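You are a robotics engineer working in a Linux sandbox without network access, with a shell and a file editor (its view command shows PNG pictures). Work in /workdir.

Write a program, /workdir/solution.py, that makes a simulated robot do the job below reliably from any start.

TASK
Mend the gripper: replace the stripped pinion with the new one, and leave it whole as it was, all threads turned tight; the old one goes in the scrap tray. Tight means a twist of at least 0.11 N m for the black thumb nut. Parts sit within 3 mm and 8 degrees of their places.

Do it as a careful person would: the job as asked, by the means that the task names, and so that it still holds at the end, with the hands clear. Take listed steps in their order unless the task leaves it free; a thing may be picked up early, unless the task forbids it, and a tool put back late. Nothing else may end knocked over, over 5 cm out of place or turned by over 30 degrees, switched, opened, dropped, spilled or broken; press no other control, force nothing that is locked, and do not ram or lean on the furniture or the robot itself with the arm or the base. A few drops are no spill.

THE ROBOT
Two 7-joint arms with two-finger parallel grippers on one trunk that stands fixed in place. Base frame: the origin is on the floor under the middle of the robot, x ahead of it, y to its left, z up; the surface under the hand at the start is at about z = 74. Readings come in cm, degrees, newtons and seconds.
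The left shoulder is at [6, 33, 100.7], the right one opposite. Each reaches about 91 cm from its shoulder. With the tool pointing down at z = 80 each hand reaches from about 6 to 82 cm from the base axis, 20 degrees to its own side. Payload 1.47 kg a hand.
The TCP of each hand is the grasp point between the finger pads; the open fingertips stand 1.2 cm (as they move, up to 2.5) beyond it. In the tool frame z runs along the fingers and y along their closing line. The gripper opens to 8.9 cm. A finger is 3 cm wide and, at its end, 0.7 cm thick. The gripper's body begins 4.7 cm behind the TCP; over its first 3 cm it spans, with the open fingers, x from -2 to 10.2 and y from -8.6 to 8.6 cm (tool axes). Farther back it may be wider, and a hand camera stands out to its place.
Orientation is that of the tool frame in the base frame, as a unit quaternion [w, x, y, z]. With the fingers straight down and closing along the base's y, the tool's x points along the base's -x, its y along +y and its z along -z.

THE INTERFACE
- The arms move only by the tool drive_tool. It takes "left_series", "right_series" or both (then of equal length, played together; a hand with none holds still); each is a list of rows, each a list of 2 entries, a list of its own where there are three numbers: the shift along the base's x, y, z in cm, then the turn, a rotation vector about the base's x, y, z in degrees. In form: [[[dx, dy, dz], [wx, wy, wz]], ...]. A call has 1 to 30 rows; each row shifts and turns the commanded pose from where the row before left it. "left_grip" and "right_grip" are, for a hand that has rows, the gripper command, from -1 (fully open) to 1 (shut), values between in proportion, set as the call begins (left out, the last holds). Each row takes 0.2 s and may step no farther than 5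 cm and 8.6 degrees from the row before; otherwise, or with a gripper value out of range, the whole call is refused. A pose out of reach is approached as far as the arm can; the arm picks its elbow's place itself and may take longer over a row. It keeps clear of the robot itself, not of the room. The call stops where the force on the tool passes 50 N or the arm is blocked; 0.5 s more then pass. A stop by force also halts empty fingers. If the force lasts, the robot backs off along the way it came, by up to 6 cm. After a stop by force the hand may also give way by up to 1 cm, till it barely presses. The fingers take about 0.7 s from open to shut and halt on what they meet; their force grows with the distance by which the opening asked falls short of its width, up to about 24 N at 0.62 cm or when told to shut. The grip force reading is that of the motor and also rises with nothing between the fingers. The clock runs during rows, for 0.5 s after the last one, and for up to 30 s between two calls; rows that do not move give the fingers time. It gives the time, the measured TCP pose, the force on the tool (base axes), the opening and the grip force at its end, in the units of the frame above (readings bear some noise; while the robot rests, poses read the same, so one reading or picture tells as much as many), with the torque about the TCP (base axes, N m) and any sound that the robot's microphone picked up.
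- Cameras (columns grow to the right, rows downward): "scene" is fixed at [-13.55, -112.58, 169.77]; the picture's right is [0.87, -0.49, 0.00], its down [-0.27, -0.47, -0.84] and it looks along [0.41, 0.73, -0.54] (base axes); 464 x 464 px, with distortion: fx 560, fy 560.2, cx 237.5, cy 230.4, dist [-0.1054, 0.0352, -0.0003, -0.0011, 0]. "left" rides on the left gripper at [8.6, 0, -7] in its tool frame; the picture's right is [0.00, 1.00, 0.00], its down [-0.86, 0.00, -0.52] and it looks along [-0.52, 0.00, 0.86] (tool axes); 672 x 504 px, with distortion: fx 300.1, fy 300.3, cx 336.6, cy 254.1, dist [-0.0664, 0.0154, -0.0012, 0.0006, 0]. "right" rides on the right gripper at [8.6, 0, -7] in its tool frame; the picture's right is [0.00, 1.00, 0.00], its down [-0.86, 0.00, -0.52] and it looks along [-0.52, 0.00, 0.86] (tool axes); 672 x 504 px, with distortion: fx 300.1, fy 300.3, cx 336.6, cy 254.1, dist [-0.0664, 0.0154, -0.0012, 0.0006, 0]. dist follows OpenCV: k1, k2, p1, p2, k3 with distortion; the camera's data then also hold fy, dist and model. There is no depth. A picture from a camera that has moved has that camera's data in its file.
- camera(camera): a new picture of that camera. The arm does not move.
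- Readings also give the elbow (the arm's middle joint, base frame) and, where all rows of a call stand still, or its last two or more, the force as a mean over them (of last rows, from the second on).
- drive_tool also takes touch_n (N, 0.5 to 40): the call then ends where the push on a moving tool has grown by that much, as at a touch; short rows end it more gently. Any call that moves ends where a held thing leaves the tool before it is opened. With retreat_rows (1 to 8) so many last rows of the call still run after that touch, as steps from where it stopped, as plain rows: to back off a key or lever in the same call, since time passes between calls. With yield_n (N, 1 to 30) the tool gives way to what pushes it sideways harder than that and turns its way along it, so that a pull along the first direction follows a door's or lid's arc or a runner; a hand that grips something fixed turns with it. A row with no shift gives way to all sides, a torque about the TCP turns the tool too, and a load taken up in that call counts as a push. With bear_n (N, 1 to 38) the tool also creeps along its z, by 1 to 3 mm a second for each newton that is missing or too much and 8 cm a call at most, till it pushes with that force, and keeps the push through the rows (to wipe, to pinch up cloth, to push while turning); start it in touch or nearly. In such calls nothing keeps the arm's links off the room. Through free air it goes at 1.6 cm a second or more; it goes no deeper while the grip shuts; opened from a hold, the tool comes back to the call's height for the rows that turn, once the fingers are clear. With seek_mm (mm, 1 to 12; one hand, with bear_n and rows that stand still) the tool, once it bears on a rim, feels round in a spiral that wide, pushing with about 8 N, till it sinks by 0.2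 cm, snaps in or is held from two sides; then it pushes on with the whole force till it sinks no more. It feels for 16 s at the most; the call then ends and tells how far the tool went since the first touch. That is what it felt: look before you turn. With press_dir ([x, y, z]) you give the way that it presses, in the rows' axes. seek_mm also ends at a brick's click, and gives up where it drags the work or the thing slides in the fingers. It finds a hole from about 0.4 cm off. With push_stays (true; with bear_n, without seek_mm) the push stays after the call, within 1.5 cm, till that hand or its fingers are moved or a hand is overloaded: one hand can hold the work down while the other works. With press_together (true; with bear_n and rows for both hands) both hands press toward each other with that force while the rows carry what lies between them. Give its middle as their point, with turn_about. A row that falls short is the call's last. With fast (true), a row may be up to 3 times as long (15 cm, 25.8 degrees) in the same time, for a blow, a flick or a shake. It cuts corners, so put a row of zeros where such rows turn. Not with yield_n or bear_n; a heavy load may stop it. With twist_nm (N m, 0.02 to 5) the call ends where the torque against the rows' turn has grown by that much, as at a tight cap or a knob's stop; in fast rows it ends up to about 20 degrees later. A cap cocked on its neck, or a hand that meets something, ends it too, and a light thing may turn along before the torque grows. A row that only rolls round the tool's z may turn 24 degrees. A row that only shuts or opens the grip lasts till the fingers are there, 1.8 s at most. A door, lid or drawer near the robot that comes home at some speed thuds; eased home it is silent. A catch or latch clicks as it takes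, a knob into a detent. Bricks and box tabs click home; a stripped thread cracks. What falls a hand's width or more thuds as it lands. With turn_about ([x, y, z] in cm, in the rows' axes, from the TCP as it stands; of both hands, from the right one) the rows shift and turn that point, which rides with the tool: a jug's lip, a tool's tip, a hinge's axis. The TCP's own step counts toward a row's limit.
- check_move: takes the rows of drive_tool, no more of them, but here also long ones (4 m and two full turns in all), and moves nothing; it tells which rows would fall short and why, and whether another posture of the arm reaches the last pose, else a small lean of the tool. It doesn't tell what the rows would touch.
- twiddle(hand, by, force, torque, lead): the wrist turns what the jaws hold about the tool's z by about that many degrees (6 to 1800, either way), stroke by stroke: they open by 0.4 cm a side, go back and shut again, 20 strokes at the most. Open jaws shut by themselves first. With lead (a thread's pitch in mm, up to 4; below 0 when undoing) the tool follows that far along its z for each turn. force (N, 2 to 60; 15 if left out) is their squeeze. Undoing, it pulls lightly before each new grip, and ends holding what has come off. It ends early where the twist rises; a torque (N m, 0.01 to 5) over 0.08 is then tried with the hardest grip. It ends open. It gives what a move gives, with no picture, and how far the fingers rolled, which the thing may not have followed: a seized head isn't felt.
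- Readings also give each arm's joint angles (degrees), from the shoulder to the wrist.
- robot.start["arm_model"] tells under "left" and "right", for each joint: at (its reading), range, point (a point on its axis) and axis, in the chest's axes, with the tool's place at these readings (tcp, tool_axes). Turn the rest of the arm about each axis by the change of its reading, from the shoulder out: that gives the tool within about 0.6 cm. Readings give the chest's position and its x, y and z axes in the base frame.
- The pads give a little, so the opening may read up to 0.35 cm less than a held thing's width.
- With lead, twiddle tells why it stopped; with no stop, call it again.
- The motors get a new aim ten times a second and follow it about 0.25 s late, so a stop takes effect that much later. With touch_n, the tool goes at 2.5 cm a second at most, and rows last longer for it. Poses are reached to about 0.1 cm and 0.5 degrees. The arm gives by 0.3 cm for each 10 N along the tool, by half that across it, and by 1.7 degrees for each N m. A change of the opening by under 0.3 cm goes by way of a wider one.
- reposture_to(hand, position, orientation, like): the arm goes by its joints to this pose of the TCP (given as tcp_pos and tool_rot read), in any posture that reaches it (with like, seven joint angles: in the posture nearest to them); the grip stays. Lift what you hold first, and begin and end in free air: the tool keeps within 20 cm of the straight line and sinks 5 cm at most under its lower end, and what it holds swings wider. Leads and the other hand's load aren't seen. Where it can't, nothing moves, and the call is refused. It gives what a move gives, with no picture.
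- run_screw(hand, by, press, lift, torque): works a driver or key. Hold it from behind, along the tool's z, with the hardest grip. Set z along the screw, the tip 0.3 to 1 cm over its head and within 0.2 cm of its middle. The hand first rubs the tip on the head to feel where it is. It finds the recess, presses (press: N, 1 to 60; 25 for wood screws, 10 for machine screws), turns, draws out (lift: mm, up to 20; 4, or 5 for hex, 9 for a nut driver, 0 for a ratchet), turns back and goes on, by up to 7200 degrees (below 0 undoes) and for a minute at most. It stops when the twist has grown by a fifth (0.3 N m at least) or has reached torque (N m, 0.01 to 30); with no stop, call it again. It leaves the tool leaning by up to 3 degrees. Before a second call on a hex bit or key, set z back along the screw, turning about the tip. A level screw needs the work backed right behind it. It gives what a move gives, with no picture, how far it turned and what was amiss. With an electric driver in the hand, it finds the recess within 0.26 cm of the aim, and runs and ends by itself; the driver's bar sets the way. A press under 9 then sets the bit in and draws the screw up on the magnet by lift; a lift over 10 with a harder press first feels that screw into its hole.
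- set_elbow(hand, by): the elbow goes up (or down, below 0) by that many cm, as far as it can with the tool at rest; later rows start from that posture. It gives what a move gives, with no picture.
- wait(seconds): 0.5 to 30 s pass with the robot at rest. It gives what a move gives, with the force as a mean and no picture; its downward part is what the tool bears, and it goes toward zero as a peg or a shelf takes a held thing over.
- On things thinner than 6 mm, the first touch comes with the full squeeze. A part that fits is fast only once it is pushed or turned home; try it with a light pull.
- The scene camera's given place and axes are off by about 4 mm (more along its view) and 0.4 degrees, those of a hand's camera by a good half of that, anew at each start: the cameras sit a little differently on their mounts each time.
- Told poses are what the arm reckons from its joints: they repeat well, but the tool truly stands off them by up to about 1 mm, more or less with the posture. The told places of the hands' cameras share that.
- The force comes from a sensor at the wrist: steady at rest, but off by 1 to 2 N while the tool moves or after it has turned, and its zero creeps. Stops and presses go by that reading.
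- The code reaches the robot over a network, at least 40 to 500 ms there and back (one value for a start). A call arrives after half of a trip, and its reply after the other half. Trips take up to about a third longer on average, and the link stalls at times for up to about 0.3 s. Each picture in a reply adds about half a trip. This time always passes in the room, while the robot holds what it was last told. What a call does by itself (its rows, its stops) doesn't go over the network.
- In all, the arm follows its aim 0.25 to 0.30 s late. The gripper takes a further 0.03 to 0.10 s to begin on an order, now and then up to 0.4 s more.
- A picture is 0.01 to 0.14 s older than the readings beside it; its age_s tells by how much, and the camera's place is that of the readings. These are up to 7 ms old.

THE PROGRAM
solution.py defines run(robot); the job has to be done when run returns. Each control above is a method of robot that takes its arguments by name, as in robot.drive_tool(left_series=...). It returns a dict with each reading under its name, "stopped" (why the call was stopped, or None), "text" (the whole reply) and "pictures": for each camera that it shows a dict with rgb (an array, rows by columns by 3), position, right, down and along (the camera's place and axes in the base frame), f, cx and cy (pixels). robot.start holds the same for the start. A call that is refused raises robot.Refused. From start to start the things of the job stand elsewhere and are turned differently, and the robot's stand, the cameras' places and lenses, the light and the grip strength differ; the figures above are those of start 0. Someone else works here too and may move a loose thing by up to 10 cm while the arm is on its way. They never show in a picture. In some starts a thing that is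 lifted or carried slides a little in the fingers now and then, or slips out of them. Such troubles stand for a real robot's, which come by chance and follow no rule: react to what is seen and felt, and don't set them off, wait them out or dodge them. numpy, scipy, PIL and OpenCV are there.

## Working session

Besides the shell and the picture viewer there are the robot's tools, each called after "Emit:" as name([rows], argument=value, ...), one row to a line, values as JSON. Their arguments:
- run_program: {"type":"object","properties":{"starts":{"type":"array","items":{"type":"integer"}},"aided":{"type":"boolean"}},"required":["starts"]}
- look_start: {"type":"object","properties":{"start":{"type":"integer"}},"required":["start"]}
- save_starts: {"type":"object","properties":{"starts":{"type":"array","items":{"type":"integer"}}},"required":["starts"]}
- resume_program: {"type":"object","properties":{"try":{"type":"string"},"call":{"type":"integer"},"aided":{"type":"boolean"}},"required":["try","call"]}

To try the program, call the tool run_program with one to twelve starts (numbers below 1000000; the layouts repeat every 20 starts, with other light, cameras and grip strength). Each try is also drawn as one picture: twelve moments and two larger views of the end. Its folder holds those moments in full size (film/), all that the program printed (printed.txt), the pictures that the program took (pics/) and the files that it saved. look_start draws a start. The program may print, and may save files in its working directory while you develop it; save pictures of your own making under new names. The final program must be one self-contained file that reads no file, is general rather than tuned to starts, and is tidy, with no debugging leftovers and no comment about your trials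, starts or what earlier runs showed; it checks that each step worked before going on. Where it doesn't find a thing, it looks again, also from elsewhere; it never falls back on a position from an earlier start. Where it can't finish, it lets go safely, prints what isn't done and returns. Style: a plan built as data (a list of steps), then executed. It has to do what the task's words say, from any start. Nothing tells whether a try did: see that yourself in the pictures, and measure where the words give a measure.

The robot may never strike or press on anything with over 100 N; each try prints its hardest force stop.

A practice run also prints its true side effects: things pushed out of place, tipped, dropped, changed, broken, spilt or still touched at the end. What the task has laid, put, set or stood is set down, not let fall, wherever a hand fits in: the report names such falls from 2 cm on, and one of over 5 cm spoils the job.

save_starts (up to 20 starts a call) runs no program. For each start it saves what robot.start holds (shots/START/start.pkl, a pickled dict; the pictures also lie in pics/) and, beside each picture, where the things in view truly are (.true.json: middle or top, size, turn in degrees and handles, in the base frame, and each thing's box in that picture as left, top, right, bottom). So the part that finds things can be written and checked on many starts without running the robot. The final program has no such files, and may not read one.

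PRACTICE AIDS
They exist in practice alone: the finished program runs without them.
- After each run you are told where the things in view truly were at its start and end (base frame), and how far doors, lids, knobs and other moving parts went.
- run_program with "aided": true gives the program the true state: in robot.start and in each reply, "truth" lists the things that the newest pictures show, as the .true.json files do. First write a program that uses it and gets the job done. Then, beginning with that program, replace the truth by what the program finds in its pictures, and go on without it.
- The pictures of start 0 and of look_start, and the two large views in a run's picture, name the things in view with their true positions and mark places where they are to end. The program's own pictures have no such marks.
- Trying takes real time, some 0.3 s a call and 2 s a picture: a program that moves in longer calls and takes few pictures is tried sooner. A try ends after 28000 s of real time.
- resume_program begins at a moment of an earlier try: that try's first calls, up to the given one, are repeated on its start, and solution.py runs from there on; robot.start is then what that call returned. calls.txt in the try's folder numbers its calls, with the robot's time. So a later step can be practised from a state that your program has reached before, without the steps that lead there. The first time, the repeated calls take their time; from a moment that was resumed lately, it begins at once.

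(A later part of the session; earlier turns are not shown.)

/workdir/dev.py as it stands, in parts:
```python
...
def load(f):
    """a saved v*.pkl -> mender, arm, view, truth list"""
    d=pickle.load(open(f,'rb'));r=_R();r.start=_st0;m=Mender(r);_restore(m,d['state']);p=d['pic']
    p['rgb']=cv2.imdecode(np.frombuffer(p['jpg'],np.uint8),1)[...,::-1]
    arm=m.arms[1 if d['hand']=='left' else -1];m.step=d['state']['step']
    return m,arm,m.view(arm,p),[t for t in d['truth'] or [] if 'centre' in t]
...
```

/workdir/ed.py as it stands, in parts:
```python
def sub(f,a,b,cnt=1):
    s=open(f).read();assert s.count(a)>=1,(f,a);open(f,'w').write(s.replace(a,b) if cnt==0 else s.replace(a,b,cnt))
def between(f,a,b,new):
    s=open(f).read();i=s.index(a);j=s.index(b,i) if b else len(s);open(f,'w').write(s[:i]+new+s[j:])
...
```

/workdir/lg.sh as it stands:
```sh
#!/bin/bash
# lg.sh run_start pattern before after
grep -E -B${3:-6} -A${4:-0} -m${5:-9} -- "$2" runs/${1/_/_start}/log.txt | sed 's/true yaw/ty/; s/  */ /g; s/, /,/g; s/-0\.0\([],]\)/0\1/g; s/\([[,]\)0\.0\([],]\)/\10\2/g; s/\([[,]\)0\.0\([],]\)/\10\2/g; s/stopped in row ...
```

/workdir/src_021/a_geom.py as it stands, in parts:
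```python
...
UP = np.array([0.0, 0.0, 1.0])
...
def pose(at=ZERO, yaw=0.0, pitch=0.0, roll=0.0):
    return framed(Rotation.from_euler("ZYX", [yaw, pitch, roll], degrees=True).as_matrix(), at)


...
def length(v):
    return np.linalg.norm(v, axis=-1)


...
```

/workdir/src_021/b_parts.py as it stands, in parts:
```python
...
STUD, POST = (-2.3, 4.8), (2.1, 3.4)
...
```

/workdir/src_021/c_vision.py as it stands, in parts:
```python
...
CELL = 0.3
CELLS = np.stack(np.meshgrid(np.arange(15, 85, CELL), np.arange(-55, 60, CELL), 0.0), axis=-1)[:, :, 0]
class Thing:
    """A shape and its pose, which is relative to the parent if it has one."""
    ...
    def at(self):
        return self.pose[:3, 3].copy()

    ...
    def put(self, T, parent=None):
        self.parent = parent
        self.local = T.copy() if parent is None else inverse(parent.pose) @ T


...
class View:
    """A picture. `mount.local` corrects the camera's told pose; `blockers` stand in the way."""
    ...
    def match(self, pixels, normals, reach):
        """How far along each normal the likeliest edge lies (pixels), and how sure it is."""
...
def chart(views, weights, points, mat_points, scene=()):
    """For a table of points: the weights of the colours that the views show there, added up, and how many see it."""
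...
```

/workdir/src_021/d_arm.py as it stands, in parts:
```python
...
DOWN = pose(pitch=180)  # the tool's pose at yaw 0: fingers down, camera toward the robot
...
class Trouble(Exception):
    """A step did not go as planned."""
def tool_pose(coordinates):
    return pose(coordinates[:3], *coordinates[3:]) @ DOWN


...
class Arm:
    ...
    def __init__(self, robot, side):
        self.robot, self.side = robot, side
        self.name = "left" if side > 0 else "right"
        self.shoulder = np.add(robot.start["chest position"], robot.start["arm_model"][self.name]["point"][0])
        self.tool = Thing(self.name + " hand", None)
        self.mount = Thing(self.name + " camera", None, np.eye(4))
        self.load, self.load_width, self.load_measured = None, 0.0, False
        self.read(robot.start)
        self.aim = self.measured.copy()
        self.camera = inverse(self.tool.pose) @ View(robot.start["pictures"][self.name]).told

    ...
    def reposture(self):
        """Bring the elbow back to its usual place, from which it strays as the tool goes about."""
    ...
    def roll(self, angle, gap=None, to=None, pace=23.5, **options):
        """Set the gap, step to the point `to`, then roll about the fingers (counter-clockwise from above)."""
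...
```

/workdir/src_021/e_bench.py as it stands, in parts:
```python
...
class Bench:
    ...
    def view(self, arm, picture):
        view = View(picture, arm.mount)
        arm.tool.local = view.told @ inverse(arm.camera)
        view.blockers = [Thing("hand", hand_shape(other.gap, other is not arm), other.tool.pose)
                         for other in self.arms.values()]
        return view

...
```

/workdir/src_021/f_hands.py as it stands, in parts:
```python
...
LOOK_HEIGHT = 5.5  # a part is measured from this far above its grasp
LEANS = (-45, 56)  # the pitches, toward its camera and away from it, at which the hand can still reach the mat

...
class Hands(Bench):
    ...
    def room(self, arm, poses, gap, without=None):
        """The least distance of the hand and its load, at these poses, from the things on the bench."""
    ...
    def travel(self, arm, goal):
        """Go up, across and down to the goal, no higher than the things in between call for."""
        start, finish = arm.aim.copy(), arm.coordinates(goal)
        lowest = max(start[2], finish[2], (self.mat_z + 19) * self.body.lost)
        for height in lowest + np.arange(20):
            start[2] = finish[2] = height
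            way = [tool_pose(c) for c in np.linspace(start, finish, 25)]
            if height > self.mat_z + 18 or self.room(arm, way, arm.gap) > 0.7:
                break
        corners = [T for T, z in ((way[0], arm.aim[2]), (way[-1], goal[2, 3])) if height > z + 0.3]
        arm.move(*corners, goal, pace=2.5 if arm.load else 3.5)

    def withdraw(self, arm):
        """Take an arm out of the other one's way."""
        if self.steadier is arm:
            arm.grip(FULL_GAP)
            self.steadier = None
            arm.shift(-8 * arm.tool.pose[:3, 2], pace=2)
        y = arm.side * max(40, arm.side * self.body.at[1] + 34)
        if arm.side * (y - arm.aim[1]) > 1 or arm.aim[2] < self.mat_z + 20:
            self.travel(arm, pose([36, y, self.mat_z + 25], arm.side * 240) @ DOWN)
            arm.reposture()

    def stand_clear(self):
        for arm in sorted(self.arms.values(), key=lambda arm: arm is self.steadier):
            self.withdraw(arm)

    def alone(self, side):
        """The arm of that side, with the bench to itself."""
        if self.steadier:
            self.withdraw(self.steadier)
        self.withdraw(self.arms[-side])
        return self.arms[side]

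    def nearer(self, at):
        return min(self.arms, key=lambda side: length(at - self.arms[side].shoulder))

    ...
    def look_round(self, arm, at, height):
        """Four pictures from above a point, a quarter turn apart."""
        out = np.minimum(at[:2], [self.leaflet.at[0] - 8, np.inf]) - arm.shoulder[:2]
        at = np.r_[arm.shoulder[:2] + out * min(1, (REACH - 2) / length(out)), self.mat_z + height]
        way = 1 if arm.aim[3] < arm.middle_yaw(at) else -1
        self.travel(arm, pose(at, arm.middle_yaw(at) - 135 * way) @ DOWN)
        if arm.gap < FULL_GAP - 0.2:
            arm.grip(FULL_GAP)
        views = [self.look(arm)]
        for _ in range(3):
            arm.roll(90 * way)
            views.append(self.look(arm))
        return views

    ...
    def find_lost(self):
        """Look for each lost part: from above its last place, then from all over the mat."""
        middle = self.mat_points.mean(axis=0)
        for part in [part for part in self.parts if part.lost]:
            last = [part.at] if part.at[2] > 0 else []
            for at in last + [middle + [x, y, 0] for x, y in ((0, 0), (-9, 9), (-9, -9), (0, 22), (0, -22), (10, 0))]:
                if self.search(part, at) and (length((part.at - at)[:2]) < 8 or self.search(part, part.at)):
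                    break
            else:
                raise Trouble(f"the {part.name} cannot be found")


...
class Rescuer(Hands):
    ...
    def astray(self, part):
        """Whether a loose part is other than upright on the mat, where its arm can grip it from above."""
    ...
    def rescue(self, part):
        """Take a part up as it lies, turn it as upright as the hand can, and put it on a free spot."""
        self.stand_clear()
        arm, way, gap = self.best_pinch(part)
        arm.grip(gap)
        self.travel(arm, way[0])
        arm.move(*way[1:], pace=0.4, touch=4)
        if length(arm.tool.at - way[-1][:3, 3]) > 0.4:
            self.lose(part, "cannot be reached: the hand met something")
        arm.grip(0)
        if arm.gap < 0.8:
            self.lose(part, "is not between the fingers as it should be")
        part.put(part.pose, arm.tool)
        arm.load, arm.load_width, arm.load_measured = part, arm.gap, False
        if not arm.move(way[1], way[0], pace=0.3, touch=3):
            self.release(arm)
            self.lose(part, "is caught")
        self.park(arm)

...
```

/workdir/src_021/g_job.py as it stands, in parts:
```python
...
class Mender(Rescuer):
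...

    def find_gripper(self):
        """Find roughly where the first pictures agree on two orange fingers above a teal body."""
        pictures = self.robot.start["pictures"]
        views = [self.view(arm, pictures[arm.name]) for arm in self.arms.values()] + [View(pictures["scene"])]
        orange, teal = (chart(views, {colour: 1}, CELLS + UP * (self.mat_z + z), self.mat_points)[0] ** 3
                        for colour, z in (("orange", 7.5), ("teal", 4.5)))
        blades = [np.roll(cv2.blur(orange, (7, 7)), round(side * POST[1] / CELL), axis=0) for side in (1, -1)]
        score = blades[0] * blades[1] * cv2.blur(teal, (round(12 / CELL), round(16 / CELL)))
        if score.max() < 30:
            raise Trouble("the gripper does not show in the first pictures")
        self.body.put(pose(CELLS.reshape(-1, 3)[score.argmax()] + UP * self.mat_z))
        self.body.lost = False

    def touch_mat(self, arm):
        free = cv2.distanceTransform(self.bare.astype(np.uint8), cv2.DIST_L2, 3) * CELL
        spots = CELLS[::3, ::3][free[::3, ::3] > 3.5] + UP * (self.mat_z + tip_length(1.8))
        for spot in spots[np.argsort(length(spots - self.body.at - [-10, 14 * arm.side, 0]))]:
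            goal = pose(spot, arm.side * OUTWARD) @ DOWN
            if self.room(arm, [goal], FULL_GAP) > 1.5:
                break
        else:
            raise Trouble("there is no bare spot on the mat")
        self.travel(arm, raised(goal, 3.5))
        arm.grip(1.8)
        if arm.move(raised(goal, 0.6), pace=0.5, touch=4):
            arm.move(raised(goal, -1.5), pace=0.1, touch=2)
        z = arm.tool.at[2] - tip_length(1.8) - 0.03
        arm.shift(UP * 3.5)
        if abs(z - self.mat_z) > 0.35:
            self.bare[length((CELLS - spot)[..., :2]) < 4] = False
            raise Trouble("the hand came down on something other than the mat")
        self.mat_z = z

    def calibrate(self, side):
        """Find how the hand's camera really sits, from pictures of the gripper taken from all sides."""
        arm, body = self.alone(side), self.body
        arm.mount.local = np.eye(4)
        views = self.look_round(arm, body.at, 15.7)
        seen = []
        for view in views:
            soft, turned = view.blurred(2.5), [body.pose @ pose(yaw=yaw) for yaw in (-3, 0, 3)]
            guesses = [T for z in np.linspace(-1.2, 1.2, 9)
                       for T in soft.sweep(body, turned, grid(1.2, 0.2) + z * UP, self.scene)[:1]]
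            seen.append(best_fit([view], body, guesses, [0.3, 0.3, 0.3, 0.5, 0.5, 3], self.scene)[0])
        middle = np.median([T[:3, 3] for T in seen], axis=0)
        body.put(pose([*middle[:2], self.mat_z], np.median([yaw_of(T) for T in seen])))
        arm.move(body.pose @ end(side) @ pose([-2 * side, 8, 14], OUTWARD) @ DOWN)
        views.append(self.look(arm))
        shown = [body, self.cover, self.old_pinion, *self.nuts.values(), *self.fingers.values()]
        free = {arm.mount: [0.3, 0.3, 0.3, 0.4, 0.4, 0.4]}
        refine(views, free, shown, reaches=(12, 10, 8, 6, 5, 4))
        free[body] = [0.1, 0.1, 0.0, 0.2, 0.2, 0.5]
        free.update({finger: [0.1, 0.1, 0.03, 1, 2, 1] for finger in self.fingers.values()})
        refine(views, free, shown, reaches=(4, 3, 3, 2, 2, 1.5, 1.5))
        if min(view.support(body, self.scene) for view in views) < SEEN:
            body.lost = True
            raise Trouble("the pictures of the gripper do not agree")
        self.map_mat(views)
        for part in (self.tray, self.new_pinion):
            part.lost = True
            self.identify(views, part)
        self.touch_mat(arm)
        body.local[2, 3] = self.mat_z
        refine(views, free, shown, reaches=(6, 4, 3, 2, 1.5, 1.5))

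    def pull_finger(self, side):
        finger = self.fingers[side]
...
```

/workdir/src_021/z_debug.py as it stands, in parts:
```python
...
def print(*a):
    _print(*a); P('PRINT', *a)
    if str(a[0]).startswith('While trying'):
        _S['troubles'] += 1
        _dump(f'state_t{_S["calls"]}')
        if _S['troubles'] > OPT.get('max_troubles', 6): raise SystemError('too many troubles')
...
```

View /workdir/o.png

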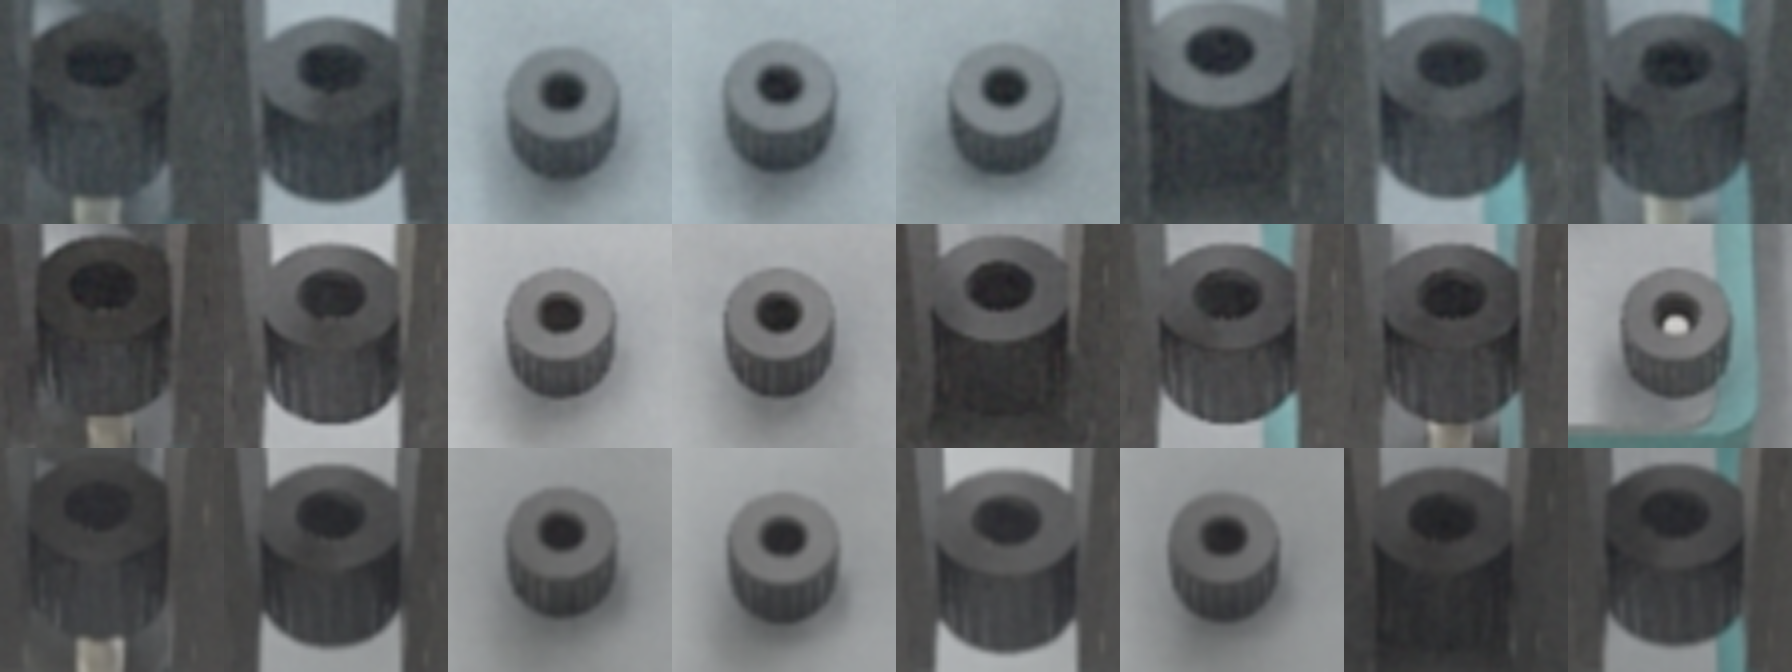

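```bash
cd /workdir; ./lg.sh 015_5 "STEP 12" 0 42 1 | tail -14; for s in 20 24 27 34 35; do echo == $s;  awk '/STEP 7/{f=1} f' runs/021_start$s/log.txt | grep -A6 -m2 "touch_n': 2.5" | sed 's/  */ /g; s/, /,/g' | cut -c1-170 | grep -v -E "camera|body|n5 d"; done
```

```text
#343 623.6 l n1 d[0,0,0,0,0,0] {grip: 0.33} -> [55.69,12.93,83.35] [-90.0,0,-0.2] F [-0.2,0.3,0] Tz 0.01 g 3.04 0.1 j7 119.3 
#344 625.3 l n5 d[-0.04,-0.15,5.5,-0.01,-0.15,0.16] -> [55.72,12.87,88.86] [-90.0,0,-0.2] F [0.2,0.1,0] Tz 0.0 g 3.04 0.1 j7 117.5 
#345 camera left
 sight gripper body True [58.03 8.1 74.83 -0.31 -0.03 0.04] err [0.13 0.1 0.05] ty -91.0 tilt 0 sup [0.85]
 sight left nut True [-0. -0. 0.55 -0. -0.04 0.06] err [0.05 0. 0.07] ty -53.0 tilt 0 sup [0.94]
#346 626.8 l n3 d[0.05,0.06,-3.72,0,-0.06,0] -> [55.71,12.87,85.1] [-90.0,0,-0.2] F [0.1,0.2,-0.1] Tz 0.01 g 3.04 0.0 j7 118.5 
#347 camera left
 sight gripper body True [58.04 8.13 74.83 -0.25 -0.06 0.01] err [0.14 0.13 0.05] ty -91.0 tilt 0 sup [0.89]
 sight left nut True [-0. -0. 0.53 -0. -0.02 0.12] err [0.06 0.03 0.06] ty -53.0 tilt 0 sup [0.86]
#348 629.0 l n7 d[0.02,0.04,0.46,0.02,-0.06,44.5] -> [55.77,12.98,85.65] [-45.3,-0.2,0.2] F [-0.3,0.5,-0.8] Tz 0.0 g 3.04 0.1 j7 160.6 
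#349 631.0 l n7 d[-0.01,-0.02,-2.22,-0.01,0.1,-0.06] {touch_n: 4} -> [55.78,12.94,83.35] [-45.4,0,0.3] F [-0.1,0.1,0] Tz 0.01 g 3.04 0.0 j7 161.0 
#350 633.4 l n8 d[0,0,-0.1,0,0,-134.56] {twist_nm: 0.07,grip: 1.0} -> [55.69,12.96,83.3] [179.9,-0.1,0.2] F [-1.9,-0.4,2.0] Tz 0.0 g 1.51 25.0 j7 35.6 
#351 635.8 l n8 d[0,0,0.17,0,0,127.4] {grip: 0.46} -> [55.75,12.94,83.48] [-52.6,-0.1,0.1] F [-0.1,0,0.2] Tz -0.02 g 2.44 0.1 j7 154.4 
#352 639.0 l n8 d[0,0,-0.1,0,0,-127.4] {twist_nm: 0.07,grip: 1.0} -> [55.71,12.94,83.46] [179.9,-0.1,0] F [-0.1,-0.7,3.8] Tz 0.02 g 1.55 24.8 j7 35.2 
== 20
#198 464.4 l n15 d[-0.01,0.0,-1.38,-0.01,0.02,0.04] {'touch_n': 2.5} -> [45.91,13.13,83.44] [-90.2,-0.2,0.1] F [0.0,-0.6,0.6] Tz 0.0 g 1.44 28.1 j7 120.9 stopped in row 7
#199 465.7 l n1 d[0.0,0.0,0.0,0.0,0.0,0.0] {'left_grip': 0.33} -> [45.91,13.13,83.43] [-90.2,-0.2,0.1] F [-0.1,0.0,0.1] Tz 0.0 g 2.95 0.2 j7 120.9 
 sight left nut True [ 0. 0. 0.12 -0. 0.01 -0.12] err [-0. 0.14 0.08] true yaw -109.0 tilt 180 sup [0.94] 0.0s
#202 469.7 l n3 d[0.03,0.05,-3.84,0.1,0.03,-0.0] {} -> [45.96,12.98,85.02] [-90.2,-0.2,0.1] F [0.2,-0.1,0.1] Tz 0.0 g 2.95 0.1 j7 119.7 
== 24
#255 537.6 l n15 d[-0.03,-0.0,-1.33,-0.05,0.01,-0.03] {'touch_n': 2.5} -> [40.8,12.94,83.59] [-89.8,0.2,0.0] F [0.0,0.0,0.5] Tz 0.0 g 1.45 27.7 j7 119.9 stopped in row 7 
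#256 540.2 l n10 d[0.0,0.0,0.0,0.0,0.0,0.0] {'bear_n': 3.0} -> [40.81,12.81,83.51] [-89.8,0.0,0.0] F [-0.1,-1.0,2.8] Tz 0.0 g 1.45 28.1 j7 120.1 
#257 542.7 l n10 d[0.0,-0.0,0.0,0.0,0.0,0.0] {'bear_n': 3.0} -> [40.8,12.79,83.47] [-90.0,0.0,0.0] F [-0.4,-2.4,3.2] Tz 0.0 g 1.45 28.2 j7 120.0 
#258 543.7 l n1 d[0.0,0.0,0.0,0.0,0.0,0.0] {'left_grip': 0.33} -> [40.82,12.93,83.42] [-90.0,0.0,0.0] F [-0.1,0.0,-0.1] Tz 0.0 g 2.95 0.0 j7 119.8 
== 27
#175 366.5 l n15 d[-0.02,0.01,-1.37,0.02,0.04,0.03] {'touch_n': 2.5} -> [56.11,7.92,82.96] [-90.5,-0.4,-0.1] F [0.0,-0.8,0.2] Tz 0.0 g 1.48 27.8 j7 119.8 stopped in row 1
#176 367.8 l n1 d[0.0,0.0,0.0,0.0,0.0,0.0] {'left_grip': 0.33} -> [56.12,8.02,82.92] [-90.5,-0.4,-0.1] F [0.1,0.0,0.1] Tz 0.0 g 3.0 0.0 j7 119.7 
 sight left nut True [-0. 0. -0.05 0. -0.03 -0.09] err [ 0.07 -0.02 -0. ] true yaw -118.0 tilt 180 sup [0.91] 0.0s
#179 371.2 l n3 d[0.01,0.06,-3.23,0.0,0.06,0.0] {} -> [56.14,7.88,85.09] [-90.5,0.0,0.2] F [0.0,-0.1,-0.2] Tz -0.01 g 3.0 0.0 j7 119.8 
== 34
#293 656.2 l n15 d[-0.0,-0.01,-1.36,-0.07,0.04,-0.07] {'touch_n': 2.5} -> [41.06,17.82,83.47] [-90.5,-0.4,-0.4] F [0.1,-0.2,0.8] Tz 0.0 g 1.52 25.9 j7 110.9 stopped in ro
#294 658.9 l n10 d[0.0,0.0,0.0,0.0,0.0,0.0] {'bear_n': 3.0} -> [41.09,17.81,83.43] [-90.6,-0.5,-0.5] F [-1.7,-2.4,2.7] Tz 0.0 g 1.52 26.4 j7 110.7 
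#295 661.6 l n10 d[0.0,-0.0,0.0,0.0,0.0,0.0] {'bear_n': 3.0} -> [41.09,17.8,83.42] [-90.6,-0.5,-0.5] F [-1.6,-2.3,2.9] Tz 0.0 g 1.52 26.2 j7 110.8 
#296 663.1 l n1 d[0.0,0.0,0.0,0.0,0.0,0.0] {'left_grip': 0.33} -> [41.07,17.8,83.42] [-90.5,-0.4,-0.6] F [-0.2,0.0,-0.2] Tz 0.0 g 3.0 0.1 j7 111.0 
== 35
#204 406.4 l n15 d[-0.01,-0.01,-1.35,-0.03,-0.05,-0.01] {'touch_n': 2.5} -> [40.7,2.8,83.38] [-89.7,0.2,-0.2] F [0.1,-0.9,-0.3] Tz 0.0 g 1.48 27.8 j7 140.1 stopped in row
#205 407.4 l n1 d[0.0,0.0,0.0,0.0,0.0,0.0] {'left_grip': 0.33} -> [40.7,2.81,83.38] [-89.7,0.2,-0.2] F [-0.1,0.0,-0.1] Tz 0.0 g 2.96 0.2 j7 140.1 
 sight left nut True [ 0. 0. -0. -0. 0.06 -0.11] err [-0.07 -0.05 0. ] true yaw -155.0 tilt 180 sup [0.94] 0.0s
#208 410.5 l n3 d[-0.09,0.0,-3.73,-0.06,-0.07,-0.0] {} -> [40.69,2.71,85.17] [-89.7,0.1,0.1] F [-0.2,-0.1,0.1] Tz 0.0 g 2.96 0.1 j7 138.3 
```

```bash
cd /workdir; grep -h "hold .* nut" runs/021_start*/log.txt | sed 's/  */ /g' | cut -c1-120; echo; grep -h "hold .* nut" runs/015_start*/log.txt | sed 's/  */ /g; s/\[ /[/' | awk '{print $4}' | tr -d '[' | tr '\n' ' '; diff src_015/b_parts.py src/b_parts.py
```

```text
 hold left nut [ 0.06 0.04 -2.7 46.81 0.31 -0.09] err [ 0.02 0.11 -0.07] true yaw 19.0 tilt 0 sup [0.78] 0.0s
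 hold left nut [ 0.14 0.06 -2.76 90.11 0.08 0.25] err [-0.05 -0.04 -0.04] true yaw -112.0 tilt 180 sup [0.85] 0.0s
 hold left nut [ 0.02 0.08 -2.7 56.58 0.03 0.16] err [-0.05 0.08 0.04] true yaw -31.0 tilt 0 sup [0.81] 0.1s
 hold left nut [ 0.22 0.07 -2.74 90. 0.07 -0.09] err [ 0.03 -0.07 -0.06] true yaw 149.0 tilt 180 sup [0.84] 0.0s
 hold left nut [ 0.11 0.05 -2.7 47.1 -0.16 -0.17] err [0.01 0.06 0.05] true yaw 20.0 tilt 0 sup [0.82] 0.0s
 hold left nut [ 0.08 0.03 -2.74 89.96 -0.01 -0.17] err [ 0.04 0.01 -0.13] true yaw -155.0 tilt 180 sup [0.75] 0.0s
 hold left nut [ 0.08 0.06 -2.7 52.27 0.16 0.22] err [0.09 0.1 0.01] true yaw 11.0 tilt 0 sup [0.79] 0.0s
 hold left nut [ 0.07 0.04 -2.75 90.2 -0.07 0.22] err [0.05 0.03 0.06] true yaw -120.0 tilt 180 sup [0.83] 0.0s
 hold left nut [ 0.26 0.01 -2.69 45.08 -0.08 -0.02] err [ 0.13 -0.01 0.03] true yaw -81.0 tilt 0 sup [0.9] 0.1s
 hold left nut [ 0.23 0.01 -2.69 89.96 -0.25 0.07] err [ 0.09 -0.11 -0.12] true yaw 145.0 tilt 180 sup [0.82] 0.0s
 hold left nut [ 0.11 0.1 -2.69 65.35 -0.23 -0.03] err [ 0.07 -0.07 -0.02] true yaw 10.0 tilt 0 sup [0.94] 0.0s
 hold left nut [ 0.05 0.1 -2.73 90.23 0.01 -0.19] err [-0. -0.07 -0.1 ] true yaw -162.0 tilt 180 sup [0.84] 0.0s

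-0.05 0.23 0.13 -0. -0.07 -0. 0. -0.07 0.09 0.09 -0.01 0.1 -0.09 0.01 0.09 0.09 0.05 -0.05 0. 0.1 0.08 -0. 0.01 0.05 0.12 -0.04 0.02 0.12 0.07 0.06 -0.02 -0.04 0.01 0.03 -0.03 0.13 0.11 0.18 -0.03 -0.09 0.21 0.03 -0.04 0.2 0.14 0.17 40,41c40,42
<     shape.prism(circle(0.775), 0, 1.19)
<     shape.outline(circle(0.33, corners=16), 1.19)
---
>     shape.prism(circle(0.76), 0, 1.1, edges="side bottom")
>     shape.prism(circle(0.73), 0.5, 1.19, edges="top")
>     shape.outline(circle(0.345, corners=16), 1.19)
```

```bash
cd /workdir; grep -l "left the tool" runs/*/log.txt | while read f; do echo $f; grep -B400 -m3 "left the tool" $f | grep -E "=== STEP|left the tool" | grep -B1 "left the tool" | cut -c1-120; done; cat scan.py; python3 - <<'E'
import re,glob,numpy as np
for f in sorted(glob.glob('runs/0[12][135]_*/log.txt')):
    z={};step=''
    for l in open(f):
        if l.startswith('=== STEP'): step=l[4:40].strip()
        m=re.match(r'\s+(hold|sight_load) (.*?) \[(.*?)\]',l)
        if m:
            v=np.array(m[3].split(),float)
            if m[1]=='sight_load' and m[2] in z and np.abs(v[:3]-z[m[2]]).max()>.15 and 'lay' not in step: print(f[5:-8],step,m[2],v[:3]-z[m[2]])
            z[m[2]]=v[:3]
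E
```

```text
runs/013_start11/log.txt
=== STEP 7 undo the left nut call 135 t 290.7
#190 418.9 l n1 d[0.0, 0.0, 0.0, 0.0, 0.0, 0.0] {'left_grip': 1.0} -> [48.33, 15.36, 81.0] [-90.0, -0.3, -0.2] F [0.1, -
PRINT While trying to undo the left nut: stopped in row 1 (left hand): the held thing left the tool; the commanded pose 
runs/013_start2/log.txt
=== STEP 11 fit the new pinion call 262 t 546.7
#271 566.7 l n10 d[8.54, -6.98, 6.02, -0.1, -0.26, -26.04] {} -> [36.5, 7.68, 86.59] [-65.3, 0.0, 0.0] F [-0.4, -1.9, -0
PRINT While trying to fit the new pinion: stopped in row 7 (left hand): the held thing left the tool; the commanded pose
runs/015_start17/log.txt
=== STEP 5 pull off the right finger call 89 t 192.1
#110 233.9 r n11 d[-11.01, -5.06, -3.59, 0.02, -0.0, 1.3] {} -> [32.25, -15.18, 84.02] [90.3, -0.6, -0.2] F [-0.4, 0.0, 
runs/021_start31/log.txt
=== STEP 6 lay 1 call 173 t 363.1
#227 499.8 l n10 d[-0.05, -3.88, -1.34, 56.0, 0.06, 0.0] {} -> [32.18, 22.53, 84.61] [-89.2, 52.5, 0.8] F [1.9, 0.0, 0.5
import re,glob,sys,numpy as np
for d in sorted(glob.glob(f'runs/{sys.argv[1]}_*')):
    step=None;call=0;out=[];wig={};fmax=(0,)
    for l in open(d+'/log.txt'):
        if l.startswith('=== STEP'): step=l.split()[2]
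        if l.startswith('#'): call=l.split()[0]
        if 'bear_n' in l: wig[step]=wig.get(step,0)+1
        m=re.search(r' F \[(.*?)\]',l)
        if m:
            f=np.linalg.norm(eval(m[1]));fmax=max(fmax,(round(float(f)),step,call))
        m=re.search(r'err \[(.*?)\].* tilt (\d+)',l)
        if m and 'identify' not in l:
            e=np.array(m[1].split(),float)
            if (abs(e).max()>(.45 if 'rack' in l or 'stripped' in l or 'tray' in l else .27) or int(m[2])>4): out.append(f"   s{step} {call} {' '.join(l.split()[:3])} {e} tilt {m[2]}")
        if re.search('thud|crack|REFUSED|Error',l) or 'PRINT While' in l or (' check ' in l and 'every row' not in l): out.append(f'   s{step} {call} '+l.strip()[-110:])
    print(d[5:],'wiggles',wig,'fmax',fmax,l.strip()[:0]);print('\n'.join(out[:int(sys.argv[2]) if len(sys.argv)>2 else 8]),end='\n'*bool(out))
013_start2 STEP 5 pull off the right finger cal right finger [ 0.25 -0.02 -0.91]
015_start12 STEP 11 fit the cover call 293 t 666 cover [-0.03 -0.01 -0.5 ]
015_start17 STEP 7 undo the left nut call 199 t left nut [ 0.51  0.03 -0.37]
015_start17 STEP 8 lift off the cover call 270 t cover [ 0.16 -0.01  0.02]
015_start18 STEP 11 fit the cover call 294 t 621 cover [-0.02  0.   -0.51]
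015_start19 STEP 8 lift off the cover call 213 t cover [-0.14 -0.01 -0.53]
015_start6 STEP 7 undo the left nut call 147 t left nut [ 0.76  0.06 -0.38]
015_start8 STEP 7 undo the left nut call 148 t left nut [ 0.55 -0.03 -0.6 ]
021_start22 STEP 4 pull off the left finger call left finger [ 0.04 -0.02  0.21]
021_start24 STEP 4 pull off the left finger call left finger [0.04 0.01 0.23]
021_start33 STEP 4 pull off the left finger call left finger [-0.33 -0.01  0.03]
```

```bash
cd /workdir; ./lg.sh 021_24 "not between" 9 0 1; ./lg.sh 021_34 "fit and tighten the left nut: the left nut is not between" 9 0 1; grep -A3 "left the tool" runs/013_start11/log.txt | cut -c1-200 | head; grep "T black" runs/013_start11/log.txt
```

```text
#207 443.7 r n1 d[0,0,0,0,0,0] {grip: 1.0} -> [43.02,4.36,80.4] [90.4,-33.0,-0.1] F [-0.1,-0.3,0.4] Tz 0.04 g 7.0 27.7 j7 85.6 
#208 444.7 r n2 d[0,0,-0.2,0,0,0] {touch_n: 15} -> [43.03,4.35,80.39] [90.3,-33.0,-0.1] F [-1.8,-1.2,5.3] Tz -0.1 g 7.0 28.1 j7 85.5 
#209 448.1 l n13 d[-4.07,-18.82,-16.84,0.13,-0.06,30.35] -> [31.86,23.35,82.95] [-89.7,0.2,-0.1] F [0.1,0.1,0.1] Tz 0.0 g 8.88 0.0 j7 97.9 
#210 449.2 l n1 d[0,0,0,0,0,0] {grip: 0.33} -> [31.84,23.35,82.97] [-89.7,0.2,0] F [0.1,0.1,-0.1] Tz 0.0 g 2.95 0.0 j7 97.9 
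#211 camera left
 sight left nut True [31.95 23.32 74.8 0.46 0. -0.02] err [ 0.05 0.02 -0. ] ty -144.0 tilt 180 sup [0.86]
#212 451.5 l n4 d[0.06,-0.04,-3.27,-0.1,-0.03,0.16] {touch_n: 7} -> [31.9,23.29,79.65] [-89.7,0,0.2] F [0.2,0,0] Tz -0.01 g 2.95 0.1 j7 98.6 
#213 453.5 l n7 d[0,0,-2.19,0,0,0] {touch_n: 4} -> [31.95,23.3,77.55] [-89.7,0,0.2] F [0.1,-0.1,0.1] Tz 0.0 g 2.95 0.1 j7 100.0 
#214 454.7 l n1 d[0,0,0,0,0,0] {grip: 1.0} -> [31.95,23.29,77.57] [-89.7,0,0.2] F [0,0,-0.1] Tz 0.0 g 0.0 22.9 j7 100.0 
PRINT While trying to fit and tighten the left nut: the left nut is not between the fingers as it should be
#245 567.9 r n1 d[0,0,0,0,0,0] {grip: 1.0} -> [43.04,9.17,80.41] [90.1,-33.2,0] F [-0.2,0.4,0.9] Tz 0.0 g 6.99 26.0 j7 104.9 
#246 569.0 r n2 d[0,0,-0.2,0,0,0] {touch_n: 15} -> [43.07,9.16,80.4] [90.2,-33.2,-0.1] F [0.6,-0.1,2.9] Tz 0.0 g 6.99 25.9 j7 104.7 
#247 572.6 l n14 d[-6.48,-20.06,-16.74,0.06,0.06,28.73] -> [29.43,26.83,83.11] [-91.3,0.1,-0.1] F [-0.1,-0.1,0] Tz 0.0 g 8.88 0.0 j7 97.0 
#248 573.9 l n1 d[0,0,0,0,0,0] {grip: 0.33} -> [29.46,26.9,83.0] [-91.1,0.1,-0.1] F [0,0,-0.3] Tz 0.0 g 2.96 0.0 j7 96.8 
#249 camera left
 sight left nut True [29.51 26.89 74.8 -1.27 -0. -0.02] err [ 0.11 -0.01 -0. ] ty 159.0 tilt 180 sup [0.92]
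#250 576.5 l n4 d[0.03,0.01,-3.38,-0.03,-0.03,0.01] {touch_n: 7} -> [29.47,26.89,79.7] [-91.1,0.1,-0.1] F [-0.1,-0.1,0] Tz 0.0 g 2.96 0.1 j7 96.8 
#251 578.7 l n7 d[0,0,-2.19,0,0,0] {touch_n: 4} -> [29.53,26.86,77.51] [-91.1,0.1,-0.1] F [0.1,-0.1,0] Tz 0.0 g 2.96 0.1 j7 97.0 
#252 580.0 l n1 d[0,0,0,0,0,0] {grip: 1.0} -> [29.53,26.85,77.51] [-91.1,0.1,-0.1] F [0.1,0,0.1] Tz 0.0 g 0.0 20.9 j7 97.0 
PRINT While trying to fit and tighten the left nut: the left nut is not between the fingers as it should be
#190 418.9 l n1 d[0.0, 0.0, 0.0, 0.0, 0.0, 0.0] {'left_grip': 1.0} -> [48.33, 15.36, 81.0] [-90.0, -0.3, -0.2] F [0.1, -0.6, -0.4] Tz 0.0 g 0.0 18.5 j7 113.7 stopped in row 1 (left hand): the held thi
PRINT While trying to undo the left nut: stopped in row 1 (left hand): the held thing left the tool; the commanded pose is now the measured one
too many troubles
END 418.9
  T new pinion [50.5, 3.4, 76.0] 32.0 0
  T black thumb nut [36.6, -9.9, 75.4] -68.0 0
  T black thumb nut [48.3, 15.2, 75.4] 34.0 0
```

```bash
cd /workdir; sed -n 1,8p runs/021_start38/calls.txt | cut -c1-400; grep "^#4 " runs/021_start38/log.txt; grep -h -o "out of reach.*" runs/0*/log.txt | sort | uniq -c | sort -rn | head -5; grep -c "out of reach" runs/01[35]*/log.txt runs/021*/log.txt | grep -v ":0"; python3 - <<'E'
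import pickle
s=pickle.load(open('shots/8/start.pkl','rb'));print(s['arm_model']['right'])
E
cat t10.py; grep -h -A3 peg shots/8/pics/*scene*.true.json | head -20
```

```text
1 7.2 s drive_tool
2 8.5 s drive_tool
3 9.6 s reposture_to
4 12.5 s drive_tool
5 19.3 s drive_tool
6 20.2 s drive_tool
7 22.1 s reposture_to
8 26.1 s drive_tool
#4 12.5 r n16 d[3.5, 33.97, -10.89, 0.11, -0.01, -10.37] {} -> [58.04, 1.59, 101.36] [-9.9, -0.2, 0.2] F [-0.1, -0.5, -0.3] Tz -0.01 g 8.88 0.1 j7 -110.8 right hand out of reach, approached as far as the arm can: row 10 (row 10: joint 1 at its end (1 is at the shoulder); short by 1.7 cm and 0.0 degrees)
      3 out of reach, approached as far as the arm can: row 1 (row 1: joint 4 at its end (1 is at the shoulder); short by 3.2 cm and 3.0 degrees)
      2 out of reach, approached as far as the arm can: row 4 (row 4: joint 1, 7 at its end (1 is at the shoulder); short by 0.1 cm and 5.0 degrees)
      2 out of reach, approached as far as the arm can: row 2 (row 2: joint 1, 7 at its end (1 is at the shoulder); short by 0.2 cm and 4.0 degrees)
      2 out of reach, approached as far as the arm can: row 1 (row 1: the arm would meet the robot's body; short by 0.0 cm and 23.0 degrees)
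      1 out of reach, approached as far as the arm can: row 3 (row 3: the arm is stretched; short by 2.7 cm and 0.0 degrees)
runs/013_start0/log.txt:2
runs/013_start9/log.txt:2
runs/021_start21/log.txt:3
runs/021_start38/log.txt:11
{'at': [41.28, -7.48, -11.79, 113.35, -1.55, 73.96, -150.08], 'range': [[-175.0, 175.0], [-116.0, 118.0], [-175.0, 175.0], [-3.0, 181.0], [-175.0, 175.0], [-95.0, 178.0], [-175.0, 175.0]], 'point': [[6.0, -33.0, 0.0], [6.0, -33.0, 0.0], [3.13, -35.52, 29.05], [7.67, -32.96, 29.72], [38.13, -15.6, 27.71], [38.13, -15.6, 27.71], [44.71, -11.8, 18.01]], 'axis': [[0.0, 0.0, 1.0], [-0.6597, 0.7516, 0.0], [-0.0978, -0.0858, 0.9915], [-0.4935, 0.8693, 0.0266], [0.8322, 0.4809, -0.2761], [-0.5002, 0.8659, 0.0006], [-0.0001, 0.0007, -1.0]], 'slides': [False, False, False, False, False, False, False], 'tcp': [44.71, -11.79, 3.03], 'tool_axes': [[-1.0, -0.0017, 0.0001], [-0.0017, 1.0, 0.0007], [-0.0001, 0.0007, -1.0]]}
from mock import *
m,r=mock(sys.argv[1]);rng=np.random.default_rng(int(sys.argv[2]))
for s in PLAN[4:6]: attempt(m,*s)
for p in (m.fingers[1],m.nuts[-1],m.new_pinion):
  for rest in p.rests:
   for k in range(1+(p.kind!='finger')):
    while 1:
        at=m.body.at+[rng.uniform(-7,7),rng.uniform(-9,9),1]
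        T=p.turned(at,[rest],10);T=T[rng.integers(len(T))];T=raised(T,m.mat_z-carry(T,p.shape.corners)[:,2].min());p.put(T)
        if all(o.shape.distances(carry(inverse(o.pose),p.points)).min()>0 for o in m.scene if o is not p): break
    r.want=p;t=time.time();print(p.name,rest,(at-m.body.at)[:2].round(1),round(yaw_of(T)),m.astray(p),end=' ')
    try:
        arm,way,gap=m.best_pinch(p);loc=inverse(way[-1])@p.pose
        print(arm.name,arm.coordinates(way[-1])[3:].round(),round(gap,1),'left',round(tilt_of(pose(pitch=180+righting_pitch(loc))@loc)),'need',round(righting_pitch(loc)),round(time.time()-t,1),end=' ')
        bp=m.best_pinch;m.best_pinch=lambda p:(arm,way,gap);m.rescue(p);m.best_pinch=bp;print('->',arm.aim[3:].round(),(p.at-m.body.at).round(),m.astray(p),round(time.time()-t,1))
    except Trouble as e: print(e)
```

```bash
cd /workdir; cat ed.py; cat mock.py; sed -n 1,60p src/a_geom.py
```

```text
def sub(f,a,b,cnt=1):
    s=open(f).read();assert s.count(a)>=1,(f,a);open(f,'w').write(s.replace(a,b) if cnt==0 else s.replace(a,b,cnt))
def between(f,a,b,new):
    s=open(f).read();i=s.index(a);j=s.index(b,i) if b else len(s);open(f,'w').write(s[:i]+new+s[j:])
A,B,C,D,E,F,G,Z=['src/'+n+'.py' for n in 'a_geom b_parts c_vision d_arm e_bench f_hands g_job z_debug'.split()]
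from t6 import *
import dev
from dev import _st0
class Mock:
    class Refused(Exception): pass
    def __init__(s,m): s.m=m;s.start=_st0;s.T={a.name:tool_pose(a.aim) for a in m.arms.values()};s.yaw={a.name:a.aim[3] for a in m.arms.values()};s.g={a.name:a.gap for a in m.arms.values()};s.n=0
    def rep(s,stop=None,tz=0,txt=''):
        o=dict(stopped=stop,text=txt)
        for a in s.m.arms.values():
            h=a.name;T=s.T[h];q=Rotation.from_matrix(T[:3,:3]).as_quat()
            o.update({h+'_tcp_pos':T[:3,3].copy(),h+'_tool_rot':[q[3],*q[:3]],h+'_joint angles':[0]*6+[a.side*(s.yaw[h]-a.middle_yaw(T[:3,3]))],h+'_finger_gap':s.g[h],h+'_torque':[0,0,tz]})
        return o
    def check_move(s,**k): assert len(list(k.values())[0])<=30;return dict(text='every row is in reach')
    def reposture_to(s,**k): return s.rep()
    def drive_tool(s,**k):
        h='left' if 'left_series' in k else 'right';a=s.m.arms[1 if h=='left' else -1];s.n+=1
        if h+'_grip' in k:
            s.g[h]=(1-k[h+'_grip'])*4.45
            if s.g[h]==0: s.g[h]=7 if s.m.steadier is a else s.want.width
        assert len(k[h+'_series'])<=30
        for d,w in k[h+'_series']:
            assert length(d)<=5 and (length(w)<=8.6 or (length(w)<=24 and not length(d))),(d,w)
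            s.T[h]=framed(Rotation.from_rotvec(w,degrees=True).as_matrix()@s.T[h][:3,:3],s.T[h][:3,3]+d);s.yaw[h]+=wrap(yaw_of(s.T[h]@DOWN)-s.yaw[h])
        if 'twist_nm' in k and np.random.rand()<.2: return s.rep('as asked')
        return s.rep(None,.2*(s.g[h]<2),'heard: snap')
def mock(run):
    m,V=survey(run);m.map_mat(V[5:]);r=Mock(m);m.robot=r
    for a in m.arms.values(): a.robot=r
    m.look=lambda arm:V[5]
    def sight(v,p):
        if hasattr(p,'width'): r.want=p
        if m.mounted(p): p.local=p.seat.copy()
        return True
    m.sight=sight
    def ident(v,p,at=None): p.lost=False;p.put(pose([*p.at[:2],m.mat_z],yaw_of(p.pose)));return True
    m.identify=ident
    return m,r
dev.best_fit=lambda v,p,g,*a:(g[0],1);dev.refine=lambda *a,**k:None
if __name__=='__main__':
  for run in sys.argv[1:]:
    m,r=mock(run);pp=m.parking_place;o=[]
    def pp2(a):
        t=time.time();T=pp(a);o.append((a.load.name[:9],*(six(T)[[0,1,3]]-[*m.body.at[:2],0]).round().astype(int).tolist(),round(time.time()-t,1)));return T
    m.parking_place=pp2
    print(run,all(attempt(m,*s) for s in PLAN[4:]),r.n,o)
"""Mend the rack-and-pinion gripper on the mat: strip it down, change its pinion, build it up again.

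Every part is measured by fitting the edges of its shape to the hand cameras' pictures just before
it is handled. The last millimetre of each fit is found by feel. PLAN, at the end, lists the steps.
"""
import copy
from contextlib import suppress
from functools import cached_property, lru_cache
from itertools import product

import cv2
import numpy as np
from scipy.ndimage import gaussian_filter, maximum_filter
from scipy.spatial import cKDTree
from scipy.spatial.transform import Rotation

# ---------------------------------------------------------------- poses (4 x 4, cm, degrees)

UP = np.array([0.0, 0.0, 1.0])
ZERO = np.zeros(3)


def framed(axes, at):
    T = np.eye(4)
    T[:3, :3], T[:3, 3] = axes, at
    return T


def pose(at=ZERO, yaw=0.0, pitch=0.0, roll=0.0):
    return framed(Rotation.from_euler("ZYX", [yaw, pitch, roll], degrees=True).as_matrix(), at)


def inverse(T):
    return np.linalg.inv(T)


def carry(T, points):
    return np.asarray(points, float) @ T[:3, :3].T + T[:3, 3]


def nudge(step):
    """The pose of a small shift (cm) and turn (rotation vector, degrees)."""
    return framed(Rotation.from_rotvec(step[3:], degrees=True).as_matrix(), step[:3])


def turn_between(A, B):
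    """The rotation vector, in base axes, that turns pose A into pose B."""
    return Rotation.from_matrix(B[:3, :3] @ A[:3, :3].T).as_rotvec(degrees=True)


def yaw_of(T):
    return float(np.degrees(np.arctan2(T[1, 0], T[0, 0])))


def tilt_of(T):
    return float(np.degrees(np.arccos(np.clip(T[2, 2], -1, 1))))


def level(T):
    return pose(T[:3, 3], yaw_of(T))
```

```bash
cd /workdir; cat > /tmp/e.py <<'E'
from ed import *
sub(F,'''        lowest = max(start[2], finish[2], (self.mat_z + 19) * self.body.lost)
        for height in lowest + np.arange(20):
            start[2] = finish[2] = height
            way = [tool_pose(c) for c in np.linspace(start, finish, 25)]
            if height > self.mat_z + 18 or self.room(arm, way, arm.gap) > 0.7:
                break
''','''        ceiling = self.mat_z + CLEAR_HEIGHT
        for height in [*np.arange(max(start[2], finish[2]), ceiling), ceiling]:
            start[2] = finish[2] = height
            way = [tool_pose(c) for c in np.linspace(start, finish, 25)]
            if not self.body.lost and self.room(arm, way, arm.gap) > 0.7:
                break
''')
sub(F,'''LEANS = (''','''CLEAR_HEIGHT = 19  # at this height over the mat the hand and its load pass above everything
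LEANS = (''')
sub(F,'''        y = arm.side * max(40, arm.side * self.body.at[1] + 34)
        if arm.side * (y - arm.aim[1]) > 1 or arm.aim[2] < self.mat_z + 20:
            self.travel(arm, pose([36, y, self.mat_z + 25], arm.side * 240) @ DOWN)
            arm.reposture()
''','''        rest = [36, arm.side * max(40, arm.side * self.body.at[1] + 34), self.mat_z + 25]
        if length(arm.aim[:3] - rest) > 2:
            self.travel(arm, pose(rest, arm.side * 240) @ DOWN)
            arm.reposture()
''')
sub(F,'''            arm.roll(90 * way)
''','''            arm.roll(90 * way)
            time.sleep(0.3)  # a picture is a little older than its readings, so the hand must have come to rest
''')
sub(A,'import copy\n','import copy\nimport time\n')
sub(F,'if part.at[2] > 0 else []','if part.at[2] > self.mat_z - 5 else []')
sub(F,'''        self.stand_clear()
        self.find_lost()
        for part in self.parts * 3:
            if self.astray(part):
                self.rescue(part)
''','''        self.stand_clear()
        if all(arm.calibrated for arm in self.arms.values()):
            self.find_lost()
            for part in self.parts * 3:
                if self.astray(part):
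                    self.rescue(part)
''')
sub(D,'''        self.mount = Thing(self.name + " camera", None, np.eye(4))
''','''        self.mount, self.calibrated = Thing(self.name + " camera", None, np.eye(4)), False
''')
between(G,'    def find_gripper','    def touch_mat','''    def spot_gripper(self, views):
        """Place the body roughly where the views agree on two orange fingers above teal. Gives whether they do."""
        orange, teal = (chart(views, {colour: 3 / len(views)}, CELLS + UP * (self.mat_z + z), self.mat_points)[0] ** 3
                        for colour, z in (("orange", 7.5), ("teal", 4.5)))
        blades = [np.roll(cv2.blur(orange, (7, 7)), round(side * POST[1] / CELL), axis=0) for side in (1, -1)]
        score = blades[0] * blades[1] * cv2.blur(teal, (round(12 / CELL), round(16 / CELL)))
        self.body.lost = score.max() < 30
        if not self.body.lost:
            self.body.put(pose(CELLS.reshape(-1, 3)[score.argmax()] + UP * self.mat_z))
        return not self.body.lost

    def find_gripper(self):
        """Look in the first pictures, then from above several places on the bench."""
        pictures = self.robot.start["pictures"]
        views = [self.view(arm, pictures[arm.name]) for arm in self.arms.values()] + [View(pictures["scene"])]
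        places = self.mat_points.mean(axis=0) + [[0, 0, 0], [0, 18, 0], [0, -18, 0], [14, 0, 0]]
        looks = (self.look_round(self.alone(self.nearer(at)), at, CLEAR_HEIGHT) for at in places)
        if not (self.spot_gripper(views) or any(map(self.spot_gripper, looks))):
            raise Trouble("the gripper cannot be found")

''')
sub(G,'''        arm, body = self.alone(side), self.body
        arm.mount.local = np.eye(4)
        views = self.look_round(arm, body.at, 15.7)
''','''        arm, body = self.arms[side], self.body
        if body.lost:
            self.find_gripper()
        self.stand_clear()
        arm.mount.local = np.eye(4)
        views = self.look_round(arm, body.at, 15.7)
''')
sub(G,'''            body.lost = True
            raise Trouble("the pictures''','''            self.spot_gripper(views)
            raise Trouble("the pictures''')
sub(G,'''reaches=(6, 4, 3, 2, 1.5, 1.5))
''','''reaches=(6, 4, 3, 2, 1.5, 1.5))
        arm.calibrated = True
''')
E
python3 - < /tmp/e.py; cat t6.py | head -30; ls shots | tr '\n' ' '; head -30 t1.py
```

```text
from dev import *
def survey(run):
    """mender after both calibrations and the ten survey views"""
    fs=sorted(glob.glob(f'runs/{run}/v*.pkl'))[:10]
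    m,_,_,_=load(fs[0]);st=pickle.load(open(f'runs/{run}/state_3.pkl','rb'));V=[]
    for f in fs:
        mm,arm,v,tr=load(f);v.mount.local=st['arms'][arm.side]['mount'];V.append(v)
    _restore(m,st);return m,V
from dev import _restore
if __name__=='__main__':
  ims=[]
  for run in ('013_start7','013_start10','013_start13','013_start4'):
    m,V=survey(run);row=[]
    for W in (V[5:],V):
        votes,seen=chart(W,'mat',m.mat_z,grid(12,1.5)+m.body.at,m.scene)
        row.append(np.dstack([votes>0.65*seen,votes>0.65*seen,votes>0.45*seen])[:,20:200]*255)
    ims.append(np.vstack(row))
  cv2.imwrite('o.png',cv2.resize(np.hstack(ims).astype(np.uint8),None,fx=1.6,fy=1.6,interpolation=0))
0 1 10 11 12 13 14 15 16 17 18 19 2 3 4 5 6 7 8 9 from dev import *
st=pickle.load(open('shots/8/start.pkl','rb'))
print(st.keys()); print([ (j['at'],j['range']) for j in st['arm_model']['left']['joints']] if 'joints' in st['arm_model']['left'] else st['arm_model']['left'])
q=st['left_tool_rot'];T=pose(st['left_tcp_pos']);T[:3,:3]=Rotation.from_quat([*q[1:],q[0]]).as_matrix()
M=inverse(T)@View(st['pictures']['left']).told;print(M)
m=pickle.load(open('mounts.pkl','rb'));ims=[]
for f,g in (('runs/009_start8/a5',8.89),('runs/009_start8/a6',2.96),('runs/011_start8/c2',1.52),('runs/011_start8/c9',4)):
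    v=View(pic(f),Thing('m',None,m['8left']));H=Thing('h',hand_shape(g,False),v.told@inverse(M))
    im=cv2.resize(np.clip(255*(v.rgb[...,::-1]/255)**.6,0,255).astype(np.uint8),None,fx=1.3,fy=1.3)
    for p in v.project(carry(H.pose,H.shape.samples[:,:3])):cv2.circle(im,tuple((p*1.3).astype(int)),2,(0,0,255),-1)
    for p in v.project(carry(H.pose,H.shape.corners)):cv2.circle(im,tuple((p*1.3).astype(int)),2,(0,255,0),-1)
    ims.append(im[::-1,::-1])
mont(ims,'v/a.png',2,1)
# colours
ims=[]
for s in range(20):
    st=pickle.load(open(f'shots/{s}/start.pkl','rb'))
    ims.append(cv2.resize(st['pictures']['right']['rgb'][::-1,::-1,::-1],(336,252),interpolation=cv2.INTER_AREA))
mont(ims,'v/b.png',5,1)
```

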